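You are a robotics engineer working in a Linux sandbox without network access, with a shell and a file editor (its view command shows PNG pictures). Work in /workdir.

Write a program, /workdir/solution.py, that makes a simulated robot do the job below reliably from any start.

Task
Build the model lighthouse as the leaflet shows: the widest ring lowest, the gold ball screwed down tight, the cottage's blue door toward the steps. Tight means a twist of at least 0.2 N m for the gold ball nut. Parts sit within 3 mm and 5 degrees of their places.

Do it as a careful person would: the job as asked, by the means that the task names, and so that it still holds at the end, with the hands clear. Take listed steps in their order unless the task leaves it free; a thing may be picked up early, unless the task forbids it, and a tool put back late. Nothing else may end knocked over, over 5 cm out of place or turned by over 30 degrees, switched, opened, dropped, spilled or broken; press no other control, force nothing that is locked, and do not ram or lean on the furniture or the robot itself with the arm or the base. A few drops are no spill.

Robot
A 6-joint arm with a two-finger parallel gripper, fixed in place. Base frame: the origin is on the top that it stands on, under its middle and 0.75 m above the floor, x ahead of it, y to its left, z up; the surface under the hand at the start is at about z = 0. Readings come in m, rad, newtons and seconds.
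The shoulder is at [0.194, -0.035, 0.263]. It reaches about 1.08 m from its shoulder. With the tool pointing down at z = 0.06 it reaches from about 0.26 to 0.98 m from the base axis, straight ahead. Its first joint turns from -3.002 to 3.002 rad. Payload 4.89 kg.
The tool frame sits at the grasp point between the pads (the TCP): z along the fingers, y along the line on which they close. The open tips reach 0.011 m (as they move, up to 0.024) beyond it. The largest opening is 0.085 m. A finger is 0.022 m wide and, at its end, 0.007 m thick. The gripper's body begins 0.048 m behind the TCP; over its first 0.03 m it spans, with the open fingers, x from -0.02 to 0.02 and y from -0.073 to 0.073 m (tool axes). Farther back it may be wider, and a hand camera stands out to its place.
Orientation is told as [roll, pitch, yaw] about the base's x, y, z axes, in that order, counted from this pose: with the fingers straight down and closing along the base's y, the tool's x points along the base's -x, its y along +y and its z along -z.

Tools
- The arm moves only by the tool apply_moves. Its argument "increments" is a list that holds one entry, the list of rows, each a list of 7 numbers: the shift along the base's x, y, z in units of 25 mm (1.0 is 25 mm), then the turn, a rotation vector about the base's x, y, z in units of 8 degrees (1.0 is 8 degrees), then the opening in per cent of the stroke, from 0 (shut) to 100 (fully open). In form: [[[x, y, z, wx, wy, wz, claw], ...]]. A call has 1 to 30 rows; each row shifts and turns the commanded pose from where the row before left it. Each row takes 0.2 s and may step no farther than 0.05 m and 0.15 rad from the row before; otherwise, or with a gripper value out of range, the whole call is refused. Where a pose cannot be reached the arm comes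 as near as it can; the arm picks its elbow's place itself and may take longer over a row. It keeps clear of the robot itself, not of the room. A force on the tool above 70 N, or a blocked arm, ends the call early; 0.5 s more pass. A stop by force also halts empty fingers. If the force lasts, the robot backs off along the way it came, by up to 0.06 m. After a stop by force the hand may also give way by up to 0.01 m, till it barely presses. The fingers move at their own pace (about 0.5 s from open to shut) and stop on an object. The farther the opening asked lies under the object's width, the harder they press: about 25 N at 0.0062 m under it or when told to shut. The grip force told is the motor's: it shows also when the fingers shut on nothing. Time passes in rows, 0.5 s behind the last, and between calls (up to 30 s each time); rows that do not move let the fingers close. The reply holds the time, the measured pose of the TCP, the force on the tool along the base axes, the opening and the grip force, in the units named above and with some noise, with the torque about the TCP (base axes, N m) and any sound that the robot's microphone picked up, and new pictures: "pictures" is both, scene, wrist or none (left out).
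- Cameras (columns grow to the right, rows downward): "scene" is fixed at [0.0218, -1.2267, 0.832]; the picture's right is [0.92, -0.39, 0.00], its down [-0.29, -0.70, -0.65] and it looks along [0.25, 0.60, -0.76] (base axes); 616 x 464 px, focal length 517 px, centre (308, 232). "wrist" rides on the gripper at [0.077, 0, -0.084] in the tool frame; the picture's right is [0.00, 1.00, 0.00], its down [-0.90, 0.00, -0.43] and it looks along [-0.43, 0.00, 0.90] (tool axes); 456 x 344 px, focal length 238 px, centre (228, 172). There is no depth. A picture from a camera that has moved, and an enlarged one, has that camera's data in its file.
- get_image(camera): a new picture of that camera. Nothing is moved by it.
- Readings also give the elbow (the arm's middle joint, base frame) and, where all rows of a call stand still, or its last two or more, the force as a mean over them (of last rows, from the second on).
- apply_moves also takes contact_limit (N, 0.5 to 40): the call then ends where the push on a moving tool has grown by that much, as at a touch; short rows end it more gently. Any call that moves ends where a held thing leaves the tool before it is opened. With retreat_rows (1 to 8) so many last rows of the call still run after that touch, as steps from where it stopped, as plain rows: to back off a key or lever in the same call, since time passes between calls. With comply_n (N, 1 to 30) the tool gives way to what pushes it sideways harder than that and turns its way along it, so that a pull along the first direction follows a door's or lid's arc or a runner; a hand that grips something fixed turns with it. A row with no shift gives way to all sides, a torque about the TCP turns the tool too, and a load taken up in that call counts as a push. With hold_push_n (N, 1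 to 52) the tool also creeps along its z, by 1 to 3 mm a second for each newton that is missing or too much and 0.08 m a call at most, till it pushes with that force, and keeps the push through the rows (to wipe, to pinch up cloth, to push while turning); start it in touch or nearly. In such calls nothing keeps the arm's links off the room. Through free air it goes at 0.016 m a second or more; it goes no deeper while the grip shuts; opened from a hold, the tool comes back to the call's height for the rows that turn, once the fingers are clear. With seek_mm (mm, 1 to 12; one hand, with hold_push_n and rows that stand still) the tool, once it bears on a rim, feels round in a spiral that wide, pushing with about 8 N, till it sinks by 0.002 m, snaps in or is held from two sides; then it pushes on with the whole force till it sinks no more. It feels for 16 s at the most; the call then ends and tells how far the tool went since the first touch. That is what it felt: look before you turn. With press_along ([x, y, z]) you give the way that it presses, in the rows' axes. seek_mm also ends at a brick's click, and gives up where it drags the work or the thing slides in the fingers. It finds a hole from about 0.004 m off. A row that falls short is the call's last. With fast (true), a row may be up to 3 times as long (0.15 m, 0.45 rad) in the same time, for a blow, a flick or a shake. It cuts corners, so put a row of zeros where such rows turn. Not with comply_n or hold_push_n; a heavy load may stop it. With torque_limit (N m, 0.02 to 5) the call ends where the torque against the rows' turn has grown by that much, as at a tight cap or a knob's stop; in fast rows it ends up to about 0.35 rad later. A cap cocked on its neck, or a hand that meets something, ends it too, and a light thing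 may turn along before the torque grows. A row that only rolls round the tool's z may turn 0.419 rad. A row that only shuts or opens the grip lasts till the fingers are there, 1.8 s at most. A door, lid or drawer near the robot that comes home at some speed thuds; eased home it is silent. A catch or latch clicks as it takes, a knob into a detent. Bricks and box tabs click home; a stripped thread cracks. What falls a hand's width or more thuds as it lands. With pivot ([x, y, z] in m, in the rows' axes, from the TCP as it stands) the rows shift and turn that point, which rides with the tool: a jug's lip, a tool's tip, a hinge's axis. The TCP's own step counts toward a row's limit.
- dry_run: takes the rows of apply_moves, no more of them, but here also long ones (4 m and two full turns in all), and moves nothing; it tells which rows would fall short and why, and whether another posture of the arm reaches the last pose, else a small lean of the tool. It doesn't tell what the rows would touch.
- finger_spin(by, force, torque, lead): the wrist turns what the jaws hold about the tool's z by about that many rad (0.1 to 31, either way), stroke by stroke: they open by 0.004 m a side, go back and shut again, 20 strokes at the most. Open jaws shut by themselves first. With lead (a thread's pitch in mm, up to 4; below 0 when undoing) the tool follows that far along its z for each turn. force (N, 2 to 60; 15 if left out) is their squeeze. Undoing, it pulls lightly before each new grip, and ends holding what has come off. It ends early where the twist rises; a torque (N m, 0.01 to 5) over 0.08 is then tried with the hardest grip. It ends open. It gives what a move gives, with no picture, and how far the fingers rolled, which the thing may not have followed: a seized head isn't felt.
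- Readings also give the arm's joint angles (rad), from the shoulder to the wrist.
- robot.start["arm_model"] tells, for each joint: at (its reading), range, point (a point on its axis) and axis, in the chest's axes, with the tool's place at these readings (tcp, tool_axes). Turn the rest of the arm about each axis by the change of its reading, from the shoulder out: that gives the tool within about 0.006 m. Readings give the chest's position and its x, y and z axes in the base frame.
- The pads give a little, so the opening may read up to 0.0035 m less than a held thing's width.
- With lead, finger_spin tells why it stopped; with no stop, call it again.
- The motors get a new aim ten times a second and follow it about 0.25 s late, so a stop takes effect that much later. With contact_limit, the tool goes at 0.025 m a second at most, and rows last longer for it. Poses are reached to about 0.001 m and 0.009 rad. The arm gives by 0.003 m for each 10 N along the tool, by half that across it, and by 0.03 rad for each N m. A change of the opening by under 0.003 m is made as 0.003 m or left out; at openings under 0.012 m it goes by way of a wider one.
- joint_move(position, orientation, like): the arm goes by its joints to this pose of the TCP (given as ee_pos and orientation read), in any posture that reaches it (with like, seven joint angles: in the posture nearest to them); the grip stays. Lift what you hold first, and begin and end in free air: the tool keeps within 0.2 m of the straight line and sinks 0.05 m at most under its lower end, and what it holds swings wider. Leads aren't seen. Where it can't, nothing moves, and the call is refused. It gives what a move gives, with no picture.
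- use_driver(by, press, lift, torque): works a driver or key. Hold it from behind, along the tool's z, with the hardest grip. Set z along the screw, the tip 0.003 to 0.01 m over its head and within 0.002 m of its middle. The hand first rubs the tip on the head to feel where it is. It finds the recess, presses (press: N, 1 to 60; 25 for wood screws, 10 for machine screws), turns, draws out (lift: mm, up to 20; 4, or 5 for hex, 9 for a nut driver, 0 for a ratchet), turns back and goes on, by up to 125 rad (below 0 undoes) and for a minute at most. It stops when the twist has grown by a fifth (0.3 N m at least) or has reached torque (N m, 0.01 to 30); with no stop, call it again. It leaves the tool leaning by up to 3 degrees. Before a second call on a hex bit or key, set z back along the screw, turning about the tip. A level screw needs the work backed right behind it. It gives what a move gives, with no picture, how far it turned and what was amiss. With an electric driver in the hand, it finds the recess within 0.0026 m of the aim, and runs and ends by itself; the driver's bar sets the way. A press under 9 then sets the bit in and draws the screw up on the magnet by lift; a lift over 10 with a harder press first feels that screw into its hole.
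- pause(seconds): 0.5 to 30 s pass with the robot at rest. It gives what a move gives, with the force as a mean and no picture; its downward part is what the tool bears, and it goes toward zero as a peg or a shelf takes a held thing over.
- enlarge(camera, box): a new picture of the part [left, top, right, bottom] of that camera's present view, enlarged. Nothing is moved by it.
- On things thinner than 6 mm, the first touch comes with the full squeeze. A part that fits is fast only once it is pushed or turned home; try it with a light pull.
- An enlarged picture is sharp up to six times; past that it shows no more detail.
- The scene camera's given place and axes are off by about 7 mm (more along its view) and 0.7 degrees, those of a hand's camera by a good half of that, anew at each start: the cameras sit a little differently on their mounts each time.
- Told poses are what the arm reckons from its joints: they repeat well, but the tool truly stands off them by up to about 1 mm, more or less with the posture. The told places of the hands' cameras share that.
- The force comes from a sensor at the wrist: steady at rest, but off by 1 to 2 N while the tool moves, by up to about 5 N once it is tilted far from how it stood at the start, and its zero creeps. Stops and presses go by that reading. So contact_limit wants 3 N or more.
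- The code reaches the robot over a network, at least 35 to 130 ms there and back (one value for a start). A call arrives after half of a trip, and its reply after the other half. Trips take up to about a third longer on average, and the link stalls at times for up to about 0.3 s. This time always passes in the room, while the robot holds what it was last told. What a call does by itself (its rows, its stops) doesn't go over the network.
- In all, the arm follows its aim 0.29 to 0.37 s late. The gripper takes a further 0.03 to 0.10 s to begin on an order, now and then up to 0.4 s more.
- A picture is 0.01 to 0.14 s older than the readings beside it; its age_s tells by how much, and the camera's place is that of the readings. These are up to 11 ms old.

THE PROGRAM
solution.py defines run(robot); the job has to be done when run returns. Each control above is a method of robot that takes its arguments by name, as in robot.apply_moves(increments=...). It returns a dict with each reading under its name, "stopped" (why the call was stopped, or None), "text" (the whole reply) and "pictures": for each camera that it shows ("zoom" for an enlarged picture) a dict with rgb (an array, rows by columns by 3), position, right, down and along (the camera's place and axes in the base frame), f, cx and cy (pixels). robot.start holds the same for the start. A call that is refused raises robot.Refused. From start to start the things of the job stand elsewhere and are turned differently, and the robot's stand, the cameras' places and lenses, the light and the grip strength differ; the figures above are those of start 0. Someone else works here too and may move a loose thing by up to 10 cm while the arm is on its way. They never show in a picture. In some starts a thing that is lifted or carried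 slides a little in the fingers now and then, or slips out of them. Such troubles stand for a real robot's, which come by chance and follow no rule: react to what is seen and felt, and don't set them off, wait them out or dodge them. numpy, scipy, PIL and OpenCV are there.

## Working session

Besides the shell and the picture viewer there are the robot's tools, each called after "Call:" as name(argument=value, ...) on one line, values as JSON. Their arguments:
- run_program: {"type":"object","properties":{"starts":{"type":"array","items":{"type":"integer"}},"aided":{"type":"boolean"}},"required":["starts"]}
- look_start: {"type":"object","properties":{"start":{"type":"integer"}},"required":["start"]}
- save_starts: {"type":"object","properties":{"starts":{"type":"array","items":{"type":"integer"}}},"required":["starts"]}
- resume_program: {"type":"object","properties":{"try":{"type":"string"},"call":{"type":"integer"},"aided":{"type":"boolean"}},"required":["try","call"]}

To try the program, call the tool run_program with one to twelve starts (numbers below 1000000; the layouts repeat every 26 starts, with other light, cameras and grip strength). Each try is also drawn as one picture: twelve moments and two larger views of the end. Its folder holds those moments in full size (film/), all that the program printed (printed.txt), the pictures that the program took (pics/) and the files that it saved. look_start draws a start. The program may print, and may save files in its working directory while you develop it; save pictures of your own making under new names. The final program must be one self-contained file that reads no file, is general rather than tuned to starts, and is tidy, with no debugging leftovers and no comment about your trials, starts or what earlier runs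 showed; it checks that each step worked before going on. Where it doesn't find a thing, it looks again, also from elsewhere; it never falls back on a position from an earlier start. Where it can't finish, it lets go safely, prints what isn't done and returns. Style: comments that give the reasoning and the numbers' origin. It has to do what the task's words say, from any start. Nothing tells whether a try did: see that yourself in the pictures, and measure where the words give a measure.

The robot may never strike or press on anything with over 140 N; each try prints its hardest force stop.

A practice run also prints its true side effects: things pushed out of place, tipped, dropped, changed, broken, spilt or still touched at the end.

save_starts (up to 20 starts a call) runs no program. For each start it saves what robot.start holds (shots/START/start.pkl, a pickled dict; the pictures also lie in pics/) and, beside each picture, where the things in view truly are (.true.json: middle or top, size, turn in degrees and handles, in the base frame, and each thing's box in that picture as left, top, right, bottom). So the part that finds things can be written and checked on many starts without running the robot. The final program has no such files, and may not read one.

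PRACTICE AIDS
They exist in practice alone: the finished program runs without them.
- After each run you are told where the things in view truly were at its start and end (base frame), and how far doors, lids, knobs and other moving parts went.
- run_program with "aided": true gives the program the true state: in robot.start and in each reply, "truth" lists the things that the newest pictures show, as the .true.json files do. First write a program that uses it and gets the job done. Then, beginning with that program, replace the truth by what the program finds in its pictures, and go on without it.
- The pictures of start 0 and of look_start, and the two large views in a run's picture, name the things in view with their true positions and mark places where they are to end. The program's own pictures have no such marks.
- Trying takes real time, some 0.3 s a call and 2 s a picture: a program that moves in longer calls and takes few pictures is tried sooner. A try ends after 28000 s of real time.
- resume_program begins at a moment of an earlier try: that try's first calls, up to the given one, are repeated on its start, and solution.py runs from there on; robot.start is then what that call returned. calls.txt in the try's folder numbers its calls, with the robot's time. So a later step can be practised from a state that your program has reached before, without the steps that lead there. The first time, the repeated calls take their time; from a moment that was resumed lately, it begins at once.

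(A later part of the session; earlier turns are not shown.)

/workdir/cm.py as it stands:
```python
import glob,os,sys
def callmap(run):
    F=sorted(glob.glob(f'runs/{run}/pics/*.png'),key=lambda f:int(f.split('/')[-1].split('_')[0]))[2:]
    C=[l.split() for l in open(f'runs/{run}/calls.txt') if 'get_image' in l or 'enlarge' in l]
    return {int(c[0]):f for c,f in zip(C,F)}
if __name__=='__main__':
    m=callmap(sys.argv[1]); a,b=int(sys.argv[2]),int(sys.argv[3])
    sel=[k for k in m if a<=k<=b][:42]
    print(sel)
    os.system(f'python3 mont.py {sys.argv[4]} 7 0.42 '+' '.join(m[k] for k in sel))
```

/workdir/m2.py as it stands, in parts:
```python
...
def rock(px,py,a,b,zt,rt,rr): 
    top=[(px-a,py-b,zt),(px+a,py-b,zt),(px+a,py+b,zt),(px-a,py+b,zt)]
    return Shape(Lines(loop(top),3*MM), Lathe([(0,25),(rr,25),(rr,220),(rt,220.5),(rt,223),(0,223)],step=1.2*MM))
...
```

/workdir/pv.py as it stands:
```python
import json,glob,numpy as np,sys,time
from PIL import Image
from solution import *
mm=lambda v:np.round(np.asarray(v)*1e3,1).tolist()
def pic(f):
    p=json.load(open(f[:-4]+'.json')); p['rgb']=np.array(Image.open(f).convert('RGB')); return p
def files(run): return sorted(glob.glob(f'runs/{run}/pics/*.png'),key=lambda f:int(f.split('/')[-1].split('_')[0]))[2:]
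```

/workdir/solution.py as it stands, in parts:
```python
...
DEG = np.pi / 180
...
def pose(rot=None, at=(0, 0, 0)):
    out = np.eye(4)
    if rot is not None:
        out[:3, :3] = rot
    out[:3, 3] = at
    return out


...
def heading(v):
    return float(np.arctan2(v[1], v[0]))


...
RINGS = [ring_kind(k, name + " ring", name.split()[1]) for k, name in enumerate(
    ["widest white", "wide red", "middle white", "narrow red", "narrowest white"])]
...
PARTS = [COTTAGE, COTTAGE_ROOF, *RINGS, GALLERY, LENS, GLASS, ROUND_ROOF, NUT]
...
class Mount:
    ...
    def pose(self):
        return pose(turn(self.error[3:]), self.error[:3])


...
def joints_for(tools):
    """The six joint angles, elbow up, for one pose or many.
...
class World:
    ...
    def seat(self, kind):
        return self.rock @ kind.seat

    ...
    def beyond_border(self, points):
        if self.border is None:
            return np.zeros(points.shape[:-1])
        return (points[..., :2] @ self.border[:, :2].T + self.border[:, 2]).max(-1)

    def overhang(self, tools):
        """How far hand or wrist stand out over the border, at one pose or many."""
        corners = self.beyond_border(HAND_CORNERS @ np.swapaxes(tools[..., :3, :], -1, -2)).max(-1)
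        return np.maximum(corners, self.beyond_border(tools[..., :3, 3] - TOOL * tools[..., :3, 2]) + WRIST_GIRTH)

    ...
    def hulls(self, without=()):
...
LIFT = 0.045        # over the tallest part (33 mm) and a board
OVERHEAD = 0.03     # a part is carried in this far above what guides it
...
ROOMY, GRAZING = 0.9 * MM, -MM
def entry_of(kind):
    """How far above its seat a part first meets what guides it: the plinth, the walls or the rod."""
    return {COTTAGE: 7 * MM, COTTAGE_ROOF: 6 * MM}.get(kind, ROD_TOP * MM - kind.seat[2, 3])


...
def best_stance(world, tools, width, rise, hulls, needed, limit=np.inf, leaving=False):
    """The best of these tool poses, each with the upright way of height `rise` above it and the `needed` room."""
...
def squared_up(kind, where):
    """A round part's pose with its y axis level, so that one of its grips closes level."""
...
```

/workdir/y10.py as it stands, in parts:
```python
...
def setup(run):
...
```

Call:
run_program(starts=[1036,1037,1038,1039,1040,1041,1042,1043,1044,1045,1046,1047])

```text
start 1036: the program ran to its end; ended at 1605 s after 638 calls; force stops 0; side effects: none; picture: runs/040_start1036/film.png
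truly, at the start (base frame, m): grey model rock middle [0.6, -0.326, 0.112], turned -132.0 degrees; widest white tower ring middle [0.482, 0.066, 0.021], turned 135.0 degrees; wide red tower ring middle [0.436, -0.141, 0.021], turned -167.0 degrees; middle white tower ring middle [0.577, -0.004, 0.021], turned -78.0 degrees; narrow red tower ring middle [0.423, -0.01, 0.021], turned -43.0 degrees; narrowest white tower ring middle [0.364, -0.071, 0.021], turned -43.0 degrees; gallery middle [0.487, -0.07, 0.016], turned -43.0 degrees; yellow lens middle [0.692, -0.442, 0.009], turned -138.0 degrees; lantern glass middle [0.841, -0.402, 0.024], turned 128.0 degrees; round red roof middle [0.787, -0.47, 0.019], turned 52.0 degrees; white cottage middle [0.873, -0.275, 0.02], turned -32.0 degrees; cottage roof middle [0.952, -0.378, 0.025], turned -175.0 degrees; gold ball nut middle [0.851, -0.5, 0.02], turned -41.0 degrees; lighthouse ring board middle [0.455, -0.04, 0.004], turned -43.0 degrees
truly, at the end (base frame, m): grey model rock middle [0.601, -0.325, 0.112], turned -132.0 degrees; widest white tower ring middle [0.643, -0.303, 0.037], turned 175.0 degrees; wide red tower ring middle [0.643, -0.304, 0.063], turned -145.0 degrees; middle white tower ring middle [0.643, -0.303, 0.089], turned -113.0 degrees; narrow red tower ring middle [0.643, -0.303, 0.115], turned -70.0 degrees; narrowest white tower ring middle [0.644, -0.304, 0.141], turned -43.0 degrees; gallery middle [0.643, -0.304, 0.162], turned -57.0 degrees; lantern glass middle [0.644, -0.304, 0.175], turned 124.0 degrees; round red roof middle [0.644, -0.303, 0.201], turned 60.0 degrees; white cottage middle [0.58, -0.373, 0.039], turned -133.0 degrees; cottage roof middle [0.58, -0.374,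 0.065], turned -133.0 degrees; gold ball nut middle [0.643, -0.304, 0.223], turned 45.0 degrees
truly, parts that move: mosquito heater switch turns from -7 (shut) to 7 (open) degrees: -7 at the start, -7 to -7 on the way, -7 at the end
Trouble with the gold ball nut: it slipped out of the fingers.
Trouble with the gold ball nut: the fingers missed it.
Trouble with the gold ball nut: it slipped out of the fingers.
Trouble with the gold ball nut: it slipped out of the fingers.
The lighthouse is built, and its gold ball tightened to 0.35 N m.

start 1037: the program ran to its end; ended at 1503 s after 546 calls; force stops 0; side effects: none; picture: runs/040_start1037/film.png
truly, at the start (base frame, m): grey model rock middle [0.25, -0.653, 0.112], turned -110.0 degrees; widest white tower ring middle [0.398, -0.236, 0.021], turned -125.0 degrees; wide red tower ring middle [0.185, -0.347, 0.021], turned 14.0 degrees; middle white tower ring middle [0.408, -0.391, 0.021], turned 50.0 degrees; narrow red tower ring middle [0.3, -0.276, 0.021], turned -90.0 degrees; narrowest white tower ring middle [0.198, -0.277, 0.021], turned 2.0 degrees; gallery middle [0.3, -0.364, 0.016], turned -90.0 degrees; yellow lens middle [0.217, -0.893, 0.02], turned -160.0 degrees; lantern glass middle [0.218, -0.947, 0.024], turned -87.0 degrees; round red roof middle [0.298, -0.857, 0.019], turned -87.0 degrees; white cottage middle [0.421, -0.826, 0.023], turned -4.0 degrees; cottage roof middle [0.398, -0.921, 0.025], turned 9.0 degrees; gold ball nut middle [0.189, -0.851, 0.02], turned -149.0 degrees
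truly, at the end (base frame, m): grey model rock middle [0.255, -0.646, 0.112], turned -109.0 degrees; widest white tower ring middle [0.286, -0.61, 0.037], turned 145.0 degrees; wide red tower ring middle [0.286, -0.609, 0.063], turned -12.0 degrees; middle white tower ring middle [0.285, -0.61, 0.089], turned 33.0 degrees; narrow red tower ring middle [0.285, -0.61, 0.115], turned -106.0 degrees; narrowest white tower ring middle [0.286, -0.609, 0.141], turned 15.0 degrees; gallery middle [0.286, -0.61, 0.162], turned -98.0 degrees; lantern glass middle [0.285, -0.61, 0.175], turned -87.0 degrees; round red roof middle [0.286, -0.609, 0.201], turned -78.0 degrees; white cottage middle [0.256, -0.698, 0.039], turned -109.0 degrees; cottage roof middle [0.256, -0.698, 0.065], turned 71.0 degrees; gold ball nut middle [0.286, -0.609, 0.223], turned -147.0 degrees; lighthouse ring board middle [0.3, -0.32, 0.004], turned -90.0 degrees
truly, parts that move: mosquito heater switch turns from -7 (shut) to 7 (open) degrees: -7 at the start, -7 to -7 on the way, -7 at the end; desk fan vanes turns from 0 (shut) to 180 (open) degrees: 0 at the start, 0 to 0 on the way, 0 at the end; desk fan speed dial turns from 0 (shut) to 120 (open) degrees: 0 at the start, 0 to 0 on the way, 0 at the end
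Trouble with the gold ball nut: it has been moved.
The lighthouse is built, and its gold ball tightened to 0.35 N m.

start 1038: the program ran to its end; ended at 1287 s after 503 calls; force stops 0; side effects: none; picture: runs/040_start1038/film.png
truly, at the start (base frame, m): grey model rock middle [0.565, -0.265, 0.112], turned 100.0 degrees; widest white tower ring middle [0.481, 0.06, 0.021], turned -49.0 degrees; wide red tower ring middle [0.397, -0.126, 0.021], turned 176.0 degrees; middle white tower ring middle [0.572, -0.009, 0.021], turned -45.0 degrees; narrow red tower ring middle [0.417, 0.004, 0.021], turned -49.0 degrees; narrowest white tower ring middle [0.353, -0.051, 0.021], turned -49.0 degrees; gallery middle [0.484, -0.074, 0.016], turned -56.0 degrees; yellow lens middle [0.743, -0.481, 0.02], turned -12.0 degrees; lantern glass middle [0.766, -0.533, 0.021], turned 42.0 degrees; round red roof middle [0.822, -0.403, 0.019], turned -9.0 degrees; white cottage middle [0.862, -0.289, 0.023], turned 9.0 degrees; cottage roof middle [0.938, -0.382, 0.025], turned 49.0 degrees; gold ball nut middle [0.942, -0.288, 0.013], turned 175.0 degrees; desk fan vanes middle [0.307, 0.322, 0.265], turned to 0.0 degrees (shut 0.0, open 180.0); desk fan middle [0.328, 0.358, 0.2], turned -30.0 degrees; desk fan speed dial middle [0.293, 0.297, 0.047], turned to 0.0 degrees (shut 0.0, open 120.0)
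truly, at the end (base frame, m): grey model rock middle [0.564, -0.266, 0.112], turned 99.0 degrees; widest white tower ring middle [0.555, -0.313, 0.037], turned -77.0 degrees; wide red tower ring middle [0.554, -0.313, 0.063], turned -169.0 degrees; middle white tower ring middle [0.555, -0.313, 0.089], turned -79.0 degrees; narrow red tower ring middle [0.554, -0.314, 0.115], turned -85.0 degrees; gallery middle [0.554, -0.314, 0.162], turned -81.0 degrees; lantern glass middle [0.555, -0.314, 0.175], turned 79.0 degrees; round red roof middle [0.555, -0.313, 0.201], turned -17.0 degrees; white cottage middle [0.54, -0.221, 0.039], turned 99.0 degrees; cottage roof middle [0.54, -0.221, 0.065], turned 99.0 degrees; gold ball nut middle [0.554, -0.313, 0.223], turned -104.0 degrees
truly, parts that move: desk fan vanes turns from 0 (shut) to 180 (open) degrees: 0 at the start, 0 to 0 on the way, 0 at the end; desk fan speed dial turns from 0 (shut) to 120 (open) degrees: 0 at the start, 0 to 0 on the way, 0 at the end; mosquito heater switch turns from -7 (shut) to 7 (open) degrees: -7 at the start, -7 to -7 on the way, -7 at the end
The lighthouse is built, and its gold ball tightened to 0.35 N m.

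start 1039: the program ran to its end; ended at 939 s after 217 calls; force stops 0; side effects: none; picture: runs/040_start1039/film.png
truly, at the start (base frame, m): grey model rock middle [0.18, -0.561, 0.112], turned 71.0 degrees; widest white tower ring middle [0.397, -0.213, 0.021], turned -119.0 degrees; wide red tower ring middle [0.167, -0.344, 0.021], turned 179.0 degrees; middle white tower ring middle [0.38, -0.348, 0.021], turned 136.0 degrees; narrow red tower ring middle [0.304, -0.239, 0.021], turned 26.0 degrees; narrowest white tower ring middle [0.195, -0.233, 0.021], turned -90.0 degrees; gallery middle [0.283, -0.363, 0.016], turned 119.0 degrees; yellow lens middle [0.236, -0.765, 0.02], turned -73.0 degrees; lantern glass middle [0.223, -0.884, 0.024], turned -86.0 degrees; round red roof middle [0.301, -0.792, 0.019], turned -86.0 degrees; white cottage middle [0.391, -0.784, 0.023], turned 4.0 degrees; cottage roof middle [0.397, -0.872, 0.025], turned 4.0 degrees; gold ball nut middle [0.271, -0.853, 0.02], turned -73.0 degrees; lighthouse ring board middle [0.281, -0.276, 0.004], turned -90.0 degrees; mosquito heater switch middle [0.51, -0.51, 0.025], turned to -7.0 degrees (shut -7.0, open 7.0); mosquito mat heater middle [0.558, -0.52, 0.028], turned -90.0 degrees
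truly, at the end (base frame, m): grey model rock middle [0.18, -0.561, 0.112], turned 71.0 degrees; widest white tower ring middle [0.397, -0.213, 0.021], turned -119.0 degrees; wide red tower ring middle [0.167, -0.344, 0.021], turned 179.0 degrees; middle white tower ring middle [0.38, -0.348, 0.021], turned 136.0 degrees; narrow red tower ring middle [0.304, -0.239, 0.021], turned 26.0 degrees; narrowest white tower ring middle [0.195, -0.233, 0.021], turned -90.0 degrees; gallery middle [0.283, -0.363, 0.016], turned 119.0 degrees; yellow lens middle [0.236, -0.765, 0.02], turned -73.0 degrees; lantern glass middle [0.223, -0.884, 0.024], turned -86.0 degrees; round red roof middle [0.301, -0.792, 0.019], turned -86.0 degrees; white cottage middle [0.18, -0.509, 0.039], turned 71.0 degrees; cottage roof middle [0.18, -0.509, 0.065], turned 70.0 degrees; gold ball nut middle [0.271, -0.853, 0.02], turned -73.0 degrees; lighthouse ring board middle [0.281, -0.276, 0.004], turned -90.0 degrees
truly, parts that move: mosquito heater switch turns from -7 (shut) to 7 (open) degrees: -7 at the start, -7 to -7 on the way, -7 at the end
Trouble with the widest white ring: no grip can reach it.
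Trouble with the widest white ring: no grip can reach it.
Trouble with the widest white ring: no grip can reach it.
Trouble with the widest white ring: no grip can reach it.
Trouble with the widest white ring: no grip can reach it.
Trouble with the widest white ring: no grip can reach it.
Trouble with the widest white ring: no grip can reach it.
Trouble with the widest white ring: no grip can reach it.
Trouble with the widest white ring: no grip can reach it.
Stopped: the widest white ring could not be fitted. Not fitted: widest white ring, wide red ring, middle white ring, narrow red ring, narrowest white ring, gallery, lens, lantern glass, round roof, gold ball nut

start 1040: the program ran to its end; ended at 1221 s after 477 calls; force stops 0; side effects: none; picture: runs/040_start1040/film.png
truly, at the start (base frame, m): grey model rock middle [0.221, -0.579, 0.112], turned -135.0 degrees; widest white tower ring middle [0.381, -0.253, 0.019], turned 5.0 degrees; wide red tower ring middle [0.129, -0.361, 0.021], turned 100.0 degrees; middle white tower ring middle [0.389, -0.364, 0.019], turned 175.0 degrees; narrow red tower ring middle [0.241, -0.274, 0.021], turned -83.0 degrees; narrowest white tower ring middle [0.156, -0.283, 0.021], turned -83.0 degrees; gallery middle [0.251, -0.361, 0.016], turned -83.0 degrees; yellow lens middle [0.156, -0.891, 0.02], turned 176.0 degrees; lantern glass middle [0.169, -0.934, 0.024], turned -83.0 degrees; round red roof middle [0.21, -0.845, 0.019], turned -136.0 degrees; white cottage middle [0.332, -0.826, 0.023], turned 7.0 degrees; cottage roof middle [0.336, -0.893, 0.025], turned 130.0 degrees; gold ball nut middle [0.127, -0.811, 0.02], turned -145.0 degrees
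truly, at the end (base frame, m): grey model rock middle [0.261, -0.631, 0.112], turned -138.0 degrees; widest white tower ring middle [0.306, -0.614, 0.037], turned -67.0 degrees; wide red tower ring middle [0.306, -0.615, 0.063], turned 160.0 degrees; middle white tower ring middle [0.306, -0.615, 0.089], turned 135.0 degrees; narrow red tower ring middle [0.306, -0.615, 0.115], turned -76.0 degrees; narrowest white tower ring middle [0.306, -0.615, 0.141], turned -62.0 degrees; gallery middle [0.306, -0.615, 0.162], turned -86.0 degrees; yellow lens middle [0.306, -0.615, 0.175], turned -164.0 degrees; lantern glass middle [0.306, -0.616, 0.175], turned -64.0 degrees; round red roof middle [0.305, -0.615, 0.201], turned -121.0 degrees; white cottage middle [0.235, -0.678, 0.039], turned -138.0 degrees; cottage roof middle [0.236, -0.678, 0.065], turned -139.0 degrees; gold ball nut middle [0.306, -0.615, 0.223], turned 164.0 degrees; lighthouse ring board middle [0.246, -0.318, 0.004], turned -83.0 degrees; desk fan vanes middle [0.395, 0.01, 0.265], turned to 0.0 degrees (shut 0.0, open 180.0)
truly, parts that move: desk fan vanes turns from 0 (shut) to 180 (open) degrees: 0 at the start, 0 to 0 on the way, 0 at the end; mosquito heater switch turns from -7 (shut) to 7 (open) degrees: -7 at the start, -7 to -7 on the way, -7 at the end; desk fan speed dial turns from 0 (shut) to 120 (open) degrees: 0 at the start, 0 to 0 on the way, 0 at the end
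The lighthouse is built, and its gold ball tightened to 0.35 N m.

start 1041: the program ran to its end; ended at 1402 s after 550 calls; force stops 0; side effects: none; picture: runs/040_start1041/film.png
truly, at the start (base frame, m): grey model rock middle [0.099, -0.668, 0.112], turned -136.0 degrees; widest white tower ring middle [0.31, -0.246, 0.021], turned 117.0 degrees; wide red tower ring middle [0.072, -0.379, 0.021], turned -101.0 degrees; middle white tower ring middle [0.335, -0.351, 0.019], turned 86.0 degrees; narrow red tower ring middle [0.196, -0.282, 0.021], turned -89.0 degrees; narrowest white tower ring middle [0.081, -0.298, 0.021], turned -32.0 degrees; gallery middle [0.197, -0.37, 0.016], turned -89.0 degrees; yellow lens middle [0.221, -0.947, 0.02], turned 178.0 degrees; lantern glass middle [0.11, -0.95, 0.024], turned -90.0 degrees; round red roof middle [0.178, -0.858, 0.019], turned -180.0 degrees; white cottage middle [0.29, -0.834, 0.023], turned -160.0 degrees; cottage roof middle [0.298, -0.937, 0.025], turned -86.0 degrees; gold ball nut middle [0.003, -0.896, 0.013], turned -100.0 degrees
truly, at the end (base frame, m): grey model rock middle [0.102, -0.667, 0.112], turned -135.0 degrees; widest white tower ring middle [0.145, -0.648, 0.037], turned 146.0 degrees; wide red tower ring middle [0.145, -0.648, 0.063], turned -132.0 degrees; middle white tower ring middle [0.145, -0.648, 0.089], turned 52.0 degrees; narrow red tower ring middle [0.145, -0.648, 0.115], turned -85.0 degrees; narrowest white tower ring middle [0.145, -0.648, 0.141], turned 30.0 degrees; gallery middle [0.145, -0.648, 0.162], turned -95.0 degrees; lantern glass middle [0.145, -0.649, 0.175], turned -79.0 degrees; round red roof middle [0.145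, -0.648, 0.201], turned -174.0 degrees; white cottage middle [0.079, -0.715, 0.039], turned -135.0 degrees; cottage roof middle [0.079, -0.715, 0.065], turned 45.0 degrees; gold ball nut middle [0.145, -0.648, 0.223], turned -5.0 degrees; lighthouse ring board middle [0.196, -0.326, 0.004], turned -89.0 degrees
truly, parts that move: mosquito heater switch turns from -7 (shut) to 7 (open) degrees: -7 at the start, -7 to -7 on the way, -7 at the end; desk fan speed dial turns from 0 (shut) to 120 (open) degrees: 0 at the start, 0 to 0 on the way, 0 at the end
Trouble with the narrowest white ring: it slipped out of the fingers.
The lighthouse is built, and its gold ball tightened to 0.35 N m.

start 1042: the program ran to its end; ended at 1128 s after 447 calls; force stops 0; side effects: none; picture: runs/040_start1042/film.png
truly, at the start (base frame, m): grey model rock middle [0.269, -0.598, 0.112], turned 103.0 degrees; widest white tower ring middle [0.423, -0.23, 0.021], turned 71.0 degrees; wide red tower ring middle [0.215, -0.314, 0.021], turned -90.0 degrees; middle white tower ring middle [0.396, -0.338, 0.021], turned -89.0 degrees; narrow red tower ring middle [0.3, -0.226, 0.021], turned -90.0 degrees; narrowest white tower ring middle [0.234, -0.23, 0.021], turned 138.0 degrees; gallery middle [0.3, -0.314, 0.016], turned -90.0 degrees; yellow lens middle [0.231, -0.85, 0.02], turned 5.0 degrees; lantern glass middle [0.21, -0.9, 0.024], turned -90.0 degrees; round red roof middle [0.306, -0.792, 0.019], turned 11.0 degrees; white cottage middle [0.411, -0.833, 0.023], turned 53.0 degrees; cottage roof middle [0.176, -0.833, 0.025], turned 8.0 degrees; gold ball nut middle [0.29, -0.862, 0.02], turned -137.0 degrees; desk fan vanes middle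 [0.445, 0.06, 0.265], turned to 0.0 degrees (shut 0.0, open 180.0); desk fan plug middle [0.688, -0.12, 0.15], turned -90.0 degrees; desk fan middle [0.485, 0.071, 0.2], turned -75.0 degrees
truly, at the end (base frame, m): grey model rock middle [0.269, -0.599, 0.112], turned 102.0 degrees; widest white tower ring middle [0.262, -0.646, 0.037], turned 27.0 degrees; wide red tower ring middle [0.262, -0.646, 0.063], turned -118.0 degrees; middle white tower ring middle [0.262, -0.646, 0.089], turned -106.0 degrees; narrow red tower ring middle [0.261, -0.646, 0.115], turned -93.0 degrees; narrowest white tower ring middle [0.261, -0.646, 0.141], turned 129.0 degrees; gallery middle [0.261, -0.646, 0.162], turned -99.0 degrees; round red roof middle [0.261, -0.646, 0.201], turned 22.0 degrees; white cottage middle [0.241, -0.554, 0.039], turned 103.0 degrees; cottage roof middle [0.241, -0.554, 0.065], turned -77.0 degrees; gold ball nut middle [0.262, -0.646, 0.223], turned -135.0 degrees; lighthouse ring board middle [0.3, -0.27, 0.004], turned -90.0 degrees
truly, parts that move: desk fan vanes turns from 0 (shut) to 180 (open) degrees: 0 at the start, 0 to 0 on the way, 0 at the end; mosquito heater switch turns from -7 (shut) to 7 (open) degrees: -7 at the start, -7 to -7 on the way, -7 at the end; desk fan speed dial turns from 0 (shut) to 120 (open) degrees: 0 at the start, 0 to 0 on the way, 0 at the end
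The lighthouse is built, and its gold ball tightened to 0.35 N m.

start 1043: the program ran to its end; ended at 1543 s after 562 calls; force stops 0; side effects: none; picture: runs/040_start1043/film.png
truly, at the start (base frame, m): grey model rock middle [0.185, -0.619, 0.112], turned -98.0 degrees; widest white tower ring middle [0.391, -0.222, 0.019], turned 72.0 degrees; wide red tower ring middle [0.173, -0.325, 0.021], turned 94.0 degrees; middle white tower ring middle [0.343, -0.351, 0.021], turned -97.0 degrees; narrow red tower ring middle [0.241, -0.235, 0.021], turned 113.0 degrees; narrowest white tower ring middle [0.146, -0.232, 0.021], turned 69.0 degrees; gallery middle [0.248, -0.311, 0.016], turned -93.0 degrees; yellow lens middle [0.15, -0.75, 0.009], turned 180.0 degrees; lantern glass middle [0.144, -0.825, 0.024], turned 159.0 degrees; round red roof middle [0.221, -0.835, 0.019], turned 165.0 degrees; white cottage middle [0.35, -0.787, 0.023], turned -138.0 degrees; cottage roof middle [0.335, -0.902, 0.025], turned 0.0 degrees; gold ball nut middle [0.269, -0.909, 0.02], turned -143.0 degrees
truly, at the end (base frame, m): grey model rock middle [0.186, -0.616, 0.112], turned -97.0 degrees; widest white tower ring middle [0.208, -0.574, 0.037], turned -9.0 degrees; wide red tower ring middle [0.208, -0.574, 0.063], turned 113.0 degrees; middle white tower ring middle [0.208, -0.575, 0.089], turned -113.0 degrees; narrow red tower ring middle [0.208, -0.575, 0.115], turned 113.0 degrees; narrowest white tower ring middle [0.209, -0.575, 0.141], turned 87.0 degrees; gallery middle [0.208, -0.575, 0.162], turned -99.0 degrees; lantern glass middle [0.208, -0.575, 0.175], turned 175.0 degrees; round red roof middle [0.208, -0.574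, 0.201], turned 176.0 degrees; white cottage middle [0.196, -0.668, 0.039], turned -97.0 degrees; cottage roof middle [0.196, -0.667, 0.065], turned 83.0 degrees; gold ball nut middle [0.208, -0.575, 0.223], turned -153.0 degrees; lighthouse ring board middle [0.25, -0.267, 0.004], turned -93.0 degrees
truly, parts that move: mosquito heater switch turns from -7 (shut) to 7 (open) degrees: -7 at the start, -7 to -7 on the way, -7 at the end
The lighthouse is built, and its gold ball tightened to 0.35 N m.

start 1044: the program ran to its end; ended at 1689 s after 626 calls; force stops 0; side effects: none; picture: runs/040_start1044/film.png
truly, at the start (base frame, m): grey model rock middle [0.241, -0.538, 0.112], turned 176.0 degrees; widest white tower ring middle [0.439, -0.19, 0.019], turned -152.0 degrees; wide red tower ring middle [0.159, -0.358, 0.019], turned 100.0 degrees; middle white tower ring middle [0.428, -0.328, 0.021], turned -15.0 degrees; narrow red tower ring middle [0.3, -0.226, 0.021], turned -90.0 degrees; narrowest white tower ring middle [0.215, -0.226, 0.021], turned -90.0 degrees; gallery middle [0.3, -0.314, 0.016], turned -90.0 degrees; yellow lens middle [0.393, -0.832, 0.02], turned 13.0 degrees; lantern glass middle [0.175, -0.864, 0.024], turned -164.0 degrees; round red roof middle [0.269, -0.782, 0.019], turned 174.0 degrees; white cottage middle [0.342, -0.808, 0.023], turned -92.0 degrees; cottage roof middle [0.363, -0.899, 0.025], turned -2.0 degrees; gold ball nut middle [0.475, -0.794, 0.013], turned 104.0 degrees; mosquito heater switch middle [0.51, -0.51, 0.025], turned to -7.0 degrees (shut -7.0, open 7.0); lighthouse ring board middle [0.3, -0.27, 0.004], turned -90.0 degrees; mosquito mat heater plug middle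 [0.688, -0.35, 0.15], turned -90.0 degrees
truly, at the end (base frame, m): grey model rock middle [0.241, -0.538, 0.112], turned 176.0 degrees; widest white tower ring middle [0.285, -0.558, 0.037], turned 142.0 degrees; wide red tower ring middle [0.284, -0.559, 0.063], turned 110.0 degrees; middle white tower ring middle [0.284, -0.559, 0.089], turned -37.0 degrees; narrow red tower ring middle [0.285, -0.559, 0.115], turned -96.0 degrees; narrowest white tower ring middle [0.284, -0.559, 0.141], turned -85.0 degrees; gallery middle [0.284, -0.559, 0.162], turned -102.0 degrees; lantern glass middle [0.284, -0.56, 0.175], turned -147.0 degrees; round red roof middle [0.285, -0.559, 0.201], turned -176.0 degrees; white cottage middle [0.191, -0.552, 0.039], turned 176.0 degrees; cottage roof middle [0.191, -0.552, 0.065], turned -4.0 degrees; gold ball nut middle [0.284, -0.558, 0.223], turned -4.0 degrees
truly, parts that move: mosquito heater switch turns from -7 (shut) to 7 (open) degrees: -7 at the start, -7 to -7 on the way, -7 at the end; desk fan vanes turns from 0 (shut) to 180 (open) degrees: 0 at the start, 0 to 0 on the way, 0 at the end; desk fan speed dial turns from 0 (shut) to 120 (open) degrees: 0 at the start, 0 to 0 on the way, 0 at the end
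Trouble with the lens: the fingers missed it.
The lighthouse is built, and its gold ball tightened to 0.35 N m.

start 1045: the program ran to its end; ended at 1473 s after 517 calls; force stops 0; side effects: none; picture: runs/040_start1045/film.png
truly, at the start (base frame, m): grey model rock middle [0.628, -0.264, 0.112], turned 98.0 degrees; widest white tower ring middle [0.52, 0.106, 0.019], turned 114.0 degrees; wide red tower ring middle [0.379, -0.124, 0.021], turned -52.0 degrees; middle white tower ring middle [0.565, -0.008, 0.021], turned -66.0 degrees; narrow red tower ring middle [0.405, -0.011, 0.021], turned 58.0 degrees; narrowest white tower ring middle [0.347, -0.043, 0.021], turned -45.0 degrees; gallery middle [0.488, -0.058, 0.016], turned 128.0 degrees; yellow lens middle [0.848, -0.427, 0.02], turned -43.0 degrees; lantern glass middle [0.762, -0.514, 0.024], turned -150.0 degrees; round red roof middle [0.885, -0.342, 0.019], turned 177.0 degrees; white cottage middle [0.698, -0.459, 0.022], turned 23.0 degrees; cottage roof middle [0.938, -0.398, 0.025], turned 42.0 degrees; gold ball nut middle [0.823, -0.393, 0.02], turned -136.0 degrees; mosquito mat heater plug middle [0.769, 0.204, 0.15], turned -45.0 degrees; desk fan plug middle [0.607, 0.366, 0.15], turned -45.0 degrees; mosquito mat heater cord middle [0.775, 0.139, 0.027]
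truly, at the end (base frame, m): grey model rock middle [0.623, -0.271, 0.112], turned 97.0 degrees; widest white tower ring middle [0.611, -0.318, 0.037], turned 58.0 degrees; wide red tower ring middle [0.611, -0.317, 0.063], turned -62.0 degrees; middle white tower ring middle [0.611, -0.317, 0.089], turned -85.0 degrees; narrow red tower ring middle [0.611, -0.317, 0.115], turned 54.0 degrees; narrowest white tower ring middle [0.612, -0.318, 0.141], turned -42.0 degrees; gallery middle [0.611, -0.318, 0.162], turned 116.0 degrees; lantern glass middle [0.612, -0.318, 0.175], turned -135.0 degrees; round red roof middle [0.611, -0.318, 0.201], turned 177.0 degrees; white cottage middle [0.6, -0.224, 0.039], turned 97.0 degrees; cottage roof middle [0.6, -0.225, 0.065], turned 97.0 degrees; gold ball nut middle [0.611, -0.317, 0.223], turned -142.0 degrees; lighthouse ring board middle [0.438, -0.014, 0.004], turned -45.0 degrees
truly, parts that move: mosquito heater switch turns from -7 (shut) to 7 (open) degrees: -7 at the start, -7 to -7 on the way, -7 at the end; desk fan speed dial turns from 0 (shut) to 120 (open) degrees: 0 at the start, 0 to 0 on the way, 0 at the end
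The lighthouse is built, and its gold ball tightened to 0.35 N m.

start 1046: the program ran to its end; ended at 1759 s after 609 calls; force stops 0; side effects: none; picture: runs/040_start1046/film.png
truly, at the start (base frame, m): grey model rock middle [0.186, -0.595, 0.112], turned -103.0 degrees; widest white tower ring middle [0.424, -0.224, 0.021], turned -7.0 degrees; wide red tower ring middle [0.174, -0.372, 0.019], turned -130.0 degrees; middle white tower ring middle [0.385, -0.314, 0.021], turned -90.0 degrees; narrow red tower ring middle [0.3, -0.226, 0.021], turned -90.0 degrees; narrowest white tower ring middle [0.228, -0.225, 0.021], turned -45.0 degrees; gallery middle [0.3, -0.314, 0.016], turned -90.0 degrees; yellow lens middle [0.245, -0.835, 0.02], turned 8.0 degrees; lantern glass middle [0.24, -0.894, 0.024], turned -80.0 degrees; round red roof middle [0.295, -0.815, 0.019], turned -90.0 degrees; white cottage middle [0.418, -0.812, 0.023], turned -174.0 degrees; cottage roof middle [0.385, -0.902, 0.025], turned 0.0 degrees; gold ball nut middle [0.302, -0.867, 0.02], turned 179.0 degrees; lighthouse ring board middle [0.3, -0.27, 0.004], turned -90.0 degrees; mosquito heater switch middle [0.51, -0.51, 0.025], turned to -7.0 degrees (shut -7.0, open 7.0); mosquito mat heater middle [0.558, -0.52, 0.028], turned -90.0 degrees
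truly, at the end (base frame, m): grey model rock middle [0.187, -0.593, 0.112], turned -103.0 degrees; widest white tower ring middle [0.214, -0.555, 0.037], turned -106.0 degrees; wide red tower ring middle [0.214, -0.554, 0.063], turned -106.0 degrees; middle white tower ring middle [0.214, -0.554, 0.089], turned -119.0 degrees; narrow red tower ring middle [0.214, -0.554, 0.115], turned -104.0 degrees; narrowest white tower ring middle [0.213, -0.554, 0.141], turned -46.0 degrees; gallery middle [0.214, -0.554, 0.162], turned -109.0 degrees; lantern glass middle [0.213, -0.555, 0.175], turned -75.0 degrees; round red roof middle [0.214, -0.554, 0.201], turned -89.0 degrees; white cottage middle [0.192, -0.646, 0.039], turned -103.0 degrees; cottage roof middle [0.192, -0.645, 0.065], turned 77.0 degrees; gold ball nut middle [0.214, -0.554, 0.223], turned 168.0 degrees; lighthouse ring board middle [0.3, -0.27, 0.004], turned -90.0 degrees
truly, parts that move: mosquito heater switch turns from -7 (shut) to 7 (open) degrees: -7 at the start, -7 to -7 on the way, -7 at the end; desk fan speed dial turns from 0 (shut) to 120 (open) degrees: 0 at the start, 0 to 0 on the way, 0 at the end
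Trouble with the widest white ring: it slipped out of the fingers.
The lighthouse is built, and its gold ball tightened to 0.35 N m.

start 1047: the program ran to its end; ended at 1307 s after 504 calls; force stops 0; side effects: none; picture: runs/040_start1047/film.png
truly, at the start (base frame, m): grey model rock middle [0.55, -0.298, 0.112], turned -82.0 degrees; widest white tower ring middle [0.444, 0.124, 0.02], turned 130.0 degrees; wide red tower ring middle [0.409, -0.105, 0.021], turned -45.0 degrees; middle white tower ring middle [0.525, 0.059, 0.021], turned -25.0 degrees; narrow red tower ring middle [0.407, 0.017, 0.021], turned -45.0 degrees; narrowest white tower ring middle [0.347, -0.043, 0.021], turned -45.0 degrees; gallery middle [0.509, -0.069, 0.016], turned -48.0 degrees; yellow lens middle [0.676, -0.467, 0.009], turned 113.0 degrees; lantern glass middle [0.789, -0.519, 0.024], turned 154.0 degrees; round red roof middle [0.804, -0.369, 0.019], turned -143.0 degrees; white cottage middle [0.874, -0.326, 0.023], turned 48.0 degrees; cottage roof middle [0.926, -0.375, 0.025], turned -93.0 degrees; gold ball nut middle [0.875, -0.457, 0.02], turned -42.0 degrees; lighthouse ring board middle [0.438, -0.014, 0.004], turned -45.0 degrees; mosquito mat heater plug middle [0.769, 0.204, 0.15], turned -45.0 degrees; mosquito heater switch middle [0.757, -0.035, 0.025], turned to -7.0 degrees (shut -7.0, open 7.0)
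truly, at the end (base frame, m): grey model rock middle [0.55, -0.296, 0.112], turned -82.0 degrees; widest white tower ring middle [0.56, -0.25, 0.037], turned 168.0 degrees; wide red tower ring middle [0.561, -0.25, 0.063], turned -80.0 degrees; middle white tower ring middle [0.56, -0.25, 0.089], turned -54.0 degrees; narrow red tower ring middle [0.561, -0.25, 0.115], turned -55.0 degrees; narrowest white tower ring middle [0.561, -0.25, 0.141], turned -44.0 degrees; gallery middle [0.561, -0.25, 0.162], turned -61.0 degrees; lantern glass middle [0.561, -0.251, 0.175], turned 166.0 degrees; round red roof middle [0.561, -0.25, 0.201], turned -140.0 degrees; white cottage middle [0.574, -0.342, 0.039], turned -82.0 degrees; cottage roof middle [0.575, -0.342, 0.065], turned -82.0 degrees; gold ball nut middle [0.561, -0.25, 0.223], turned -97.0 degrees; lighthouse ring board middle [0.438, -0.014, 0.004], turned -45.0 degrees
truly, parts that move: mosquito heater switch turns from -7 (shut) to 7 (open) degrees: -7 at the start, -7 to -7 on the way, -7 at the end
The lighthouse is built, and its gold ball tightened to 0.35 N m.
```

```bash
cd /workdir; cmp solution.py final_v4.py && echo same; cat > y13.py <<'EOF'
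from y10 import *
for run in ('040_start1039','038_start1013'):
    M,W,grey,view=setup(run); W.built=PARTS[:2]; k=RINGS[0]
    print(run,'rock',mm(W.rock[:2,3]),round(heading(W.rock[:3,0])/DEG,1),'leaflet',mm(W.leaflet[:2,3]),round(heading(W.leaflet[:3,0])/DEG),'boards',[(mm(b[:2,3]),round(heading(b[:3,0])/DEG)) for b in W.boards])
    W.loose[k]=squared_up(k,pose(None,[0.397,-0.213,0.008])); hulls=W.hulls(without=[k]); rise=entry_of(k)+OVERHEAD
    n=0
    for g in k.fitting_grips:
        puts=W.seat(k)@k.alike@g.tool
        s=best_stance(W,puts,g.width,rise,hulls,GRAZING,np.inf,True)
        if s.tool is not None:
            t=best_stance(W,W.loose[k]@k.alike@g.tool,g.width,LIFT,hulls,GRAZING); n+=1
            if n<7: print('  lean',round(np.arctan2(-g.tool[2,0],-g.tool[2,2])/DEG),'flaw %.2f put %.2f take %.2f'%(g.flaw,s.cost,t.cost),'az',round(heading(-s.tool[:3,0])/DEG),np.round(joints_for(s.tool),2),'over',mm(W.overhang(s.tool)))
    print('  usable',n,'of',len(k.fitting_grips),'beyond',mm(W.beyond_border(W.loose[k][:3,3])))
EOF
OMP_NUM_THREADS=1 timeout 570 python3 y13.py
```

```text
same
040_start1039 rock [149.2, -598.1] 71.0 leaflet [474.5, -790.6] 0 boards [([310.2, -836.3], 4)]
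  lean 35 flaw 0.31 put 1.80 take inf az -94 [-1.65  0.75  2.21  3.58  1.57 -0.01] over -22.1
  lean 35 flaw 0.31 put 0.70 take inf az 146 [-1.46  0.84  1.46  1.87  2.02  2.38] over -36.0
  lean 35 flaw 0.31 put 0.13 take inf az -94 [-1.65  0.74  2.22  3.57  1.57 -0.01] over -22.1
  lean 35 flaw 0.35 put 0.00 take inf az -94 [-1.65  0.74  2.22  3.56  1.57 -0.01] over -22.1
  lean 42 flaw 0.37 put 3.55 take inf az 131 [-1.48  0.95  1.25  1.56  1.97  2.65] over -24.8
  lean 42 flaw 0.37 put 1.77 take inf az 131 [-1.48  0.94  1.25  1.56  1.97  2.65] over -24.8
  usable 138 of 727 beyond 150.8
038_start1013 rock [148.1, -598.5] 71.2 leaflet [473.6, -787.2] -1 boards [([307.7, -835.7], 5), ([277.6, -275.1], 1)]
  lean 35 flaw 0.31 put 1.80 take 1.74 az -94 [-1.65  0.75  2.21  3.58  1.56 -0.01] over -22.0
  lean 35 flaw 0.31 put 0.70 take 0.63 az 146 [-1.46  0.84  1.46  1.87  2.02  2.37] over -36.4
  lean 35 flaw 0.31 put 0.13 take 0.42 az -94 [-1.65  0.74  2.22  3.57  1.56 -0.01] over -22.0
  lean 35 flaw 0.35 put 0.00 take 0.42 az -94 [-1.65  0.74  2.22  3.56  1.56 -0.01] over -22.0
  lean 42 flaw 0.37 put 3.54 take 3.16 az 131 [-1.48  0.95  1.25  1.56  1.97  2.65] over -25.1
  lean 42 flaw 0.37 put 1.76 take 1.38 az 131 [-1.48  0.94  1.25  1.56  1.97  2.65] over -25.1
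  usable 138 of 727 beyond -14.4
```

```bash
cd /workdir && wc -l solution.py src/*.py && cat y13.py && cat src/h_sweep.py
```

```text
  2399 solution.py
   119 src/a_geom.py
   207 src/b_shape.py
   258 src/c_models.py
   210 src/d_view.py
   200 src/e_arm.py
   158 src/f_world.py
   153 src/g_plan.py
   165 src/h_search.py
   101 src/h_sweep.py
   108 src/h_tell.py
   104 src/i_eyes.py
   285 src/j_scout.py
   354 src/k_job.py
    14 src/x_note.py
    50 src/y_dev.py
    11 src/y_hook.py
    36 src/z_aid.py
    25 src/z_exp.py
    41 src/z_t.py
  4998 total
from y10 import *
for run in ('040_start1039','038_start1013'):
    M,W,grey,view=setup(run); W.built=PARTS[:2]; k=RINGS[0]
    print(run,'rock',mm(W.rock[:2,3]),round(heading(W.rock[:3,0])/DEG,1),'leaflet',mm(W.leaflet[:2,3]),round(heading(W.leaflet[:3,0])/DEG),'boards',[(mm(b[:2,3]),round(heading(b[:3,0])/DEG)) for b in W.boards])
    W.loose[k]=squared_up(k,pose(None,[0.397,-0.213,0.008])); hulls=W.hulls(without=[k]); rise=entry_of(k)+OVERHEAD
    n=0
    for g in k.fitting_grips:
        puts=W.seat(k)@k.alike@g.tool
        s=best_stance(W,puts,g.width,rise,hulls,GRAZING,np.inf,True)
        if s.tool is not None:
            t=best_stance(W,W.loose[k]@k.alike@g.tool,g.width,LIFT,hulls,GRAZING); n+=1
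            if n<7: print('  lean',round(np.arctan2(-g.tool[2,0],-g.tool[2,2])/DEG),'flaw %.2f put %.2f take %.2f'%(g.flaw,s.cost,t.cost),'az',round(heading(-s.tool[:3,0])/DEG),np.round(joints_for(s.tool),2),'over',mm(W.overhang(s.tool)))
    print('  usable',n,'of',len(k.fitting_grips),'beyond',mm(W.beyond_border(W.loose[k][:3,3])))


# ----------------------------------------------------------------------------
# Finding the large things (rock, boards, leaflet) anywhere on the table
# ----------------------------------------------------------------------------

def paleness(rgb):
    """Blue over red: about 0.25 on the table, 0.45 on a board, and 0.7 to 1 on grey and white."""
    return np.minimum(rgb[..., 2] / np.maximum(rgb[..., 0], 40), 0.75)


def wood_paleness(rgb):
    pale = paleness(rgb)
    return np.where((pale < 0.65) & (rgb[..., 1] > 0.55 * rgb[..., 0]), pale, np.nan)


def printed_paper(rgb):
    """1 where a bright pale sheet bears print. The wall has no print, and the floor is darker."""
    grey = rgb.mean(2)
    paper = (paleness(rgb) > 0.65) & (grey > 0.75 * np.percentile(rgb[..., 0], 90))
    ink = cv2.morphologyEx(grey, cv2.MORPH_BLACKHAT, np.ones((9, 9), np.uint8)) > 0.25 * grey
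    sheet = cv2.morphologyEx(paper.astype(np.uint8), cv2.MORPH_CLOSE, np.ones((15, 15), np.uint8))
    return sheet * np.minimum(cv2.blur((ink * sheet).astype(np.float32), (41, 41)) / 0.05, 1)


def rim_pairs(corners, width):
    """Pairs of points, one just inside and one just outside, round an anticlockwise outline (mm)."""
    pairs = []
    for a, b in loop(np.array(corners) * MM):
        out = unit(np.cross(b - a, UP))
        pairs += [(point - width * out, point + width * out) for point in line_points(a, b, 0.025)]
    return np.array(pairs)


def leaflet_pairs():
    """Along its foot and up both sides, and from its face to the table in front."""
    rise = np.array([191, 0, 266]) / 266
    face = [(z * rise + y * EY, -18 * EX + y * EY) for y in np.linspace(-190, 190, 12) for z in (20, 80)]
    sides = [(z * rise + s * 190 * EY, z * rise + s * 232 * EY) for s in (-1, 1) for z in range(20, 180, 20)]
    return np.array(face + sides) * MM


class Landmark:
    """A large thing, known by how much more of some `measure` it shows than what lies round it."""

    def __init__(self, kind, pairs, measure, contrast, least_edges):
        self.kind, self.pairs, self.measure = kind, pairs, measure
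        self.contrast, self.least_edges = contrast, least_edges

    def find(self, views, centre, count):
        """The poses of up to `count` of it. A true one shows 0.7 or more of the full contrast."""
        fits = [self.refit(where, views) for score, where in itertools.islice(self.sweep(views, centre), 3)
                if score > 0.62]
        if count == 1:
            fits.sort(key=lambda one: -one.score)
        return [one.pose for one in fits if one.score > self.least_edges][:count]

    def sweep(self, views, centre, half=0.65, cell=6 * MM):
        """Try its outline at every place and turn. Yields the best poses, each well apart from the others."""
        margin = int(np.linalg.norm(self.pairs[..., :2], axis=-1).max() / cell) + 2
        count = 2 * int(half / cell) + 1
        steps = (np.arange(count + 2 * margin) - margin - count // 2) * cell
        grid = np.stack(np.broadcast_arrays(centre[0] + steps[:, None], centre[1] + steps, 0), -1)
        images = [self.measure(view.rgb).astype(np.float32) / self.contrast for view in views]

        @functools.lru_cache(None)
        def layer(height):
            total, number = 0, 0
            for view, image in zip(views, images):
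                pixels = view.project(grid + height * UP).astype(np.float32)
                value = cv2.remap(image, pixels, None, cv2.INTER_LINEAR)
                seen = view.shows(pixels) & ~np.isnan(value)
                total, number = total + np.where(seen, value, 0), number + seen
            return (np.where(number > 0, total, np.nan) / np.maximum(number, 1)).astype(np.float32)

        def under(point):
            i, j = np.round(point[:2] / cell).astype(int) + margin
            return layer(round(point[2], 2))[i:i + count, j:j + count]

        turns = np.arange(0, 360 // len(self.kind.alike), 4) * DEG
        scores = np.array([sum(np.nan_to_num(np.clip(under(inner) - under(outer), -1, 1))
                               for inner, outer in self.pairs @ turn(a * UP).T) for a in turns]) / len(self.pairs)
        while scores.max() > 0.2:
            k, i, j = np.unravel_index(scores.argmax(), scores.shape)
            yield float(scores.max()), pose(turn(turns[k] * UP), grid[i + margin, j + margin])
            apart = np.abs(wrap((turns - turns[k]) * len(self.kind.alike))) > 45 * DEG
            scores[~apart, max(i - 10, 0):i + 11, max(j - 10, 0):j + 11] = 0

    def refit(self, where, views):
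        """Fit its edges, starting from a few poses round this rough one."""
        middle = apply(where, self.kind.shape.middle)
        starts = [turned_about(where, middle, a * DEG * UP) for a in (0, -4, 4, -9, 9)]
        starts += [shifted(where, 0.018 * side * where[:3, 1]) for side in (-1, 1)]
        return best_fit(fit(self.kind.shape, start, views, 9 * MM, ON_TABLE, 1.5 * MM) for start in starts)


ROCK_SIGN = Landmark(ROCK, rim_pairs(ROCK_BODY.corners[ROCK_BODY.corners[:, 2] == 0] / MM + 10 * UP, 12 * MM),
                     paleness, 0.35, 0.3)
BOARD_SIGN = Landmark(BOARD, rim_pairs([(-130, -90, 8), (130, -90, 8), (130, 90, 8), (-130, 90, 8)], 10 * MM),
                      wood_paleness, 0.12, 0.0)
LEAFLET_SIGN = Landmark(LEAFLET, leaflet_pairs(), printed_paper, 0.8, 0.3)
```

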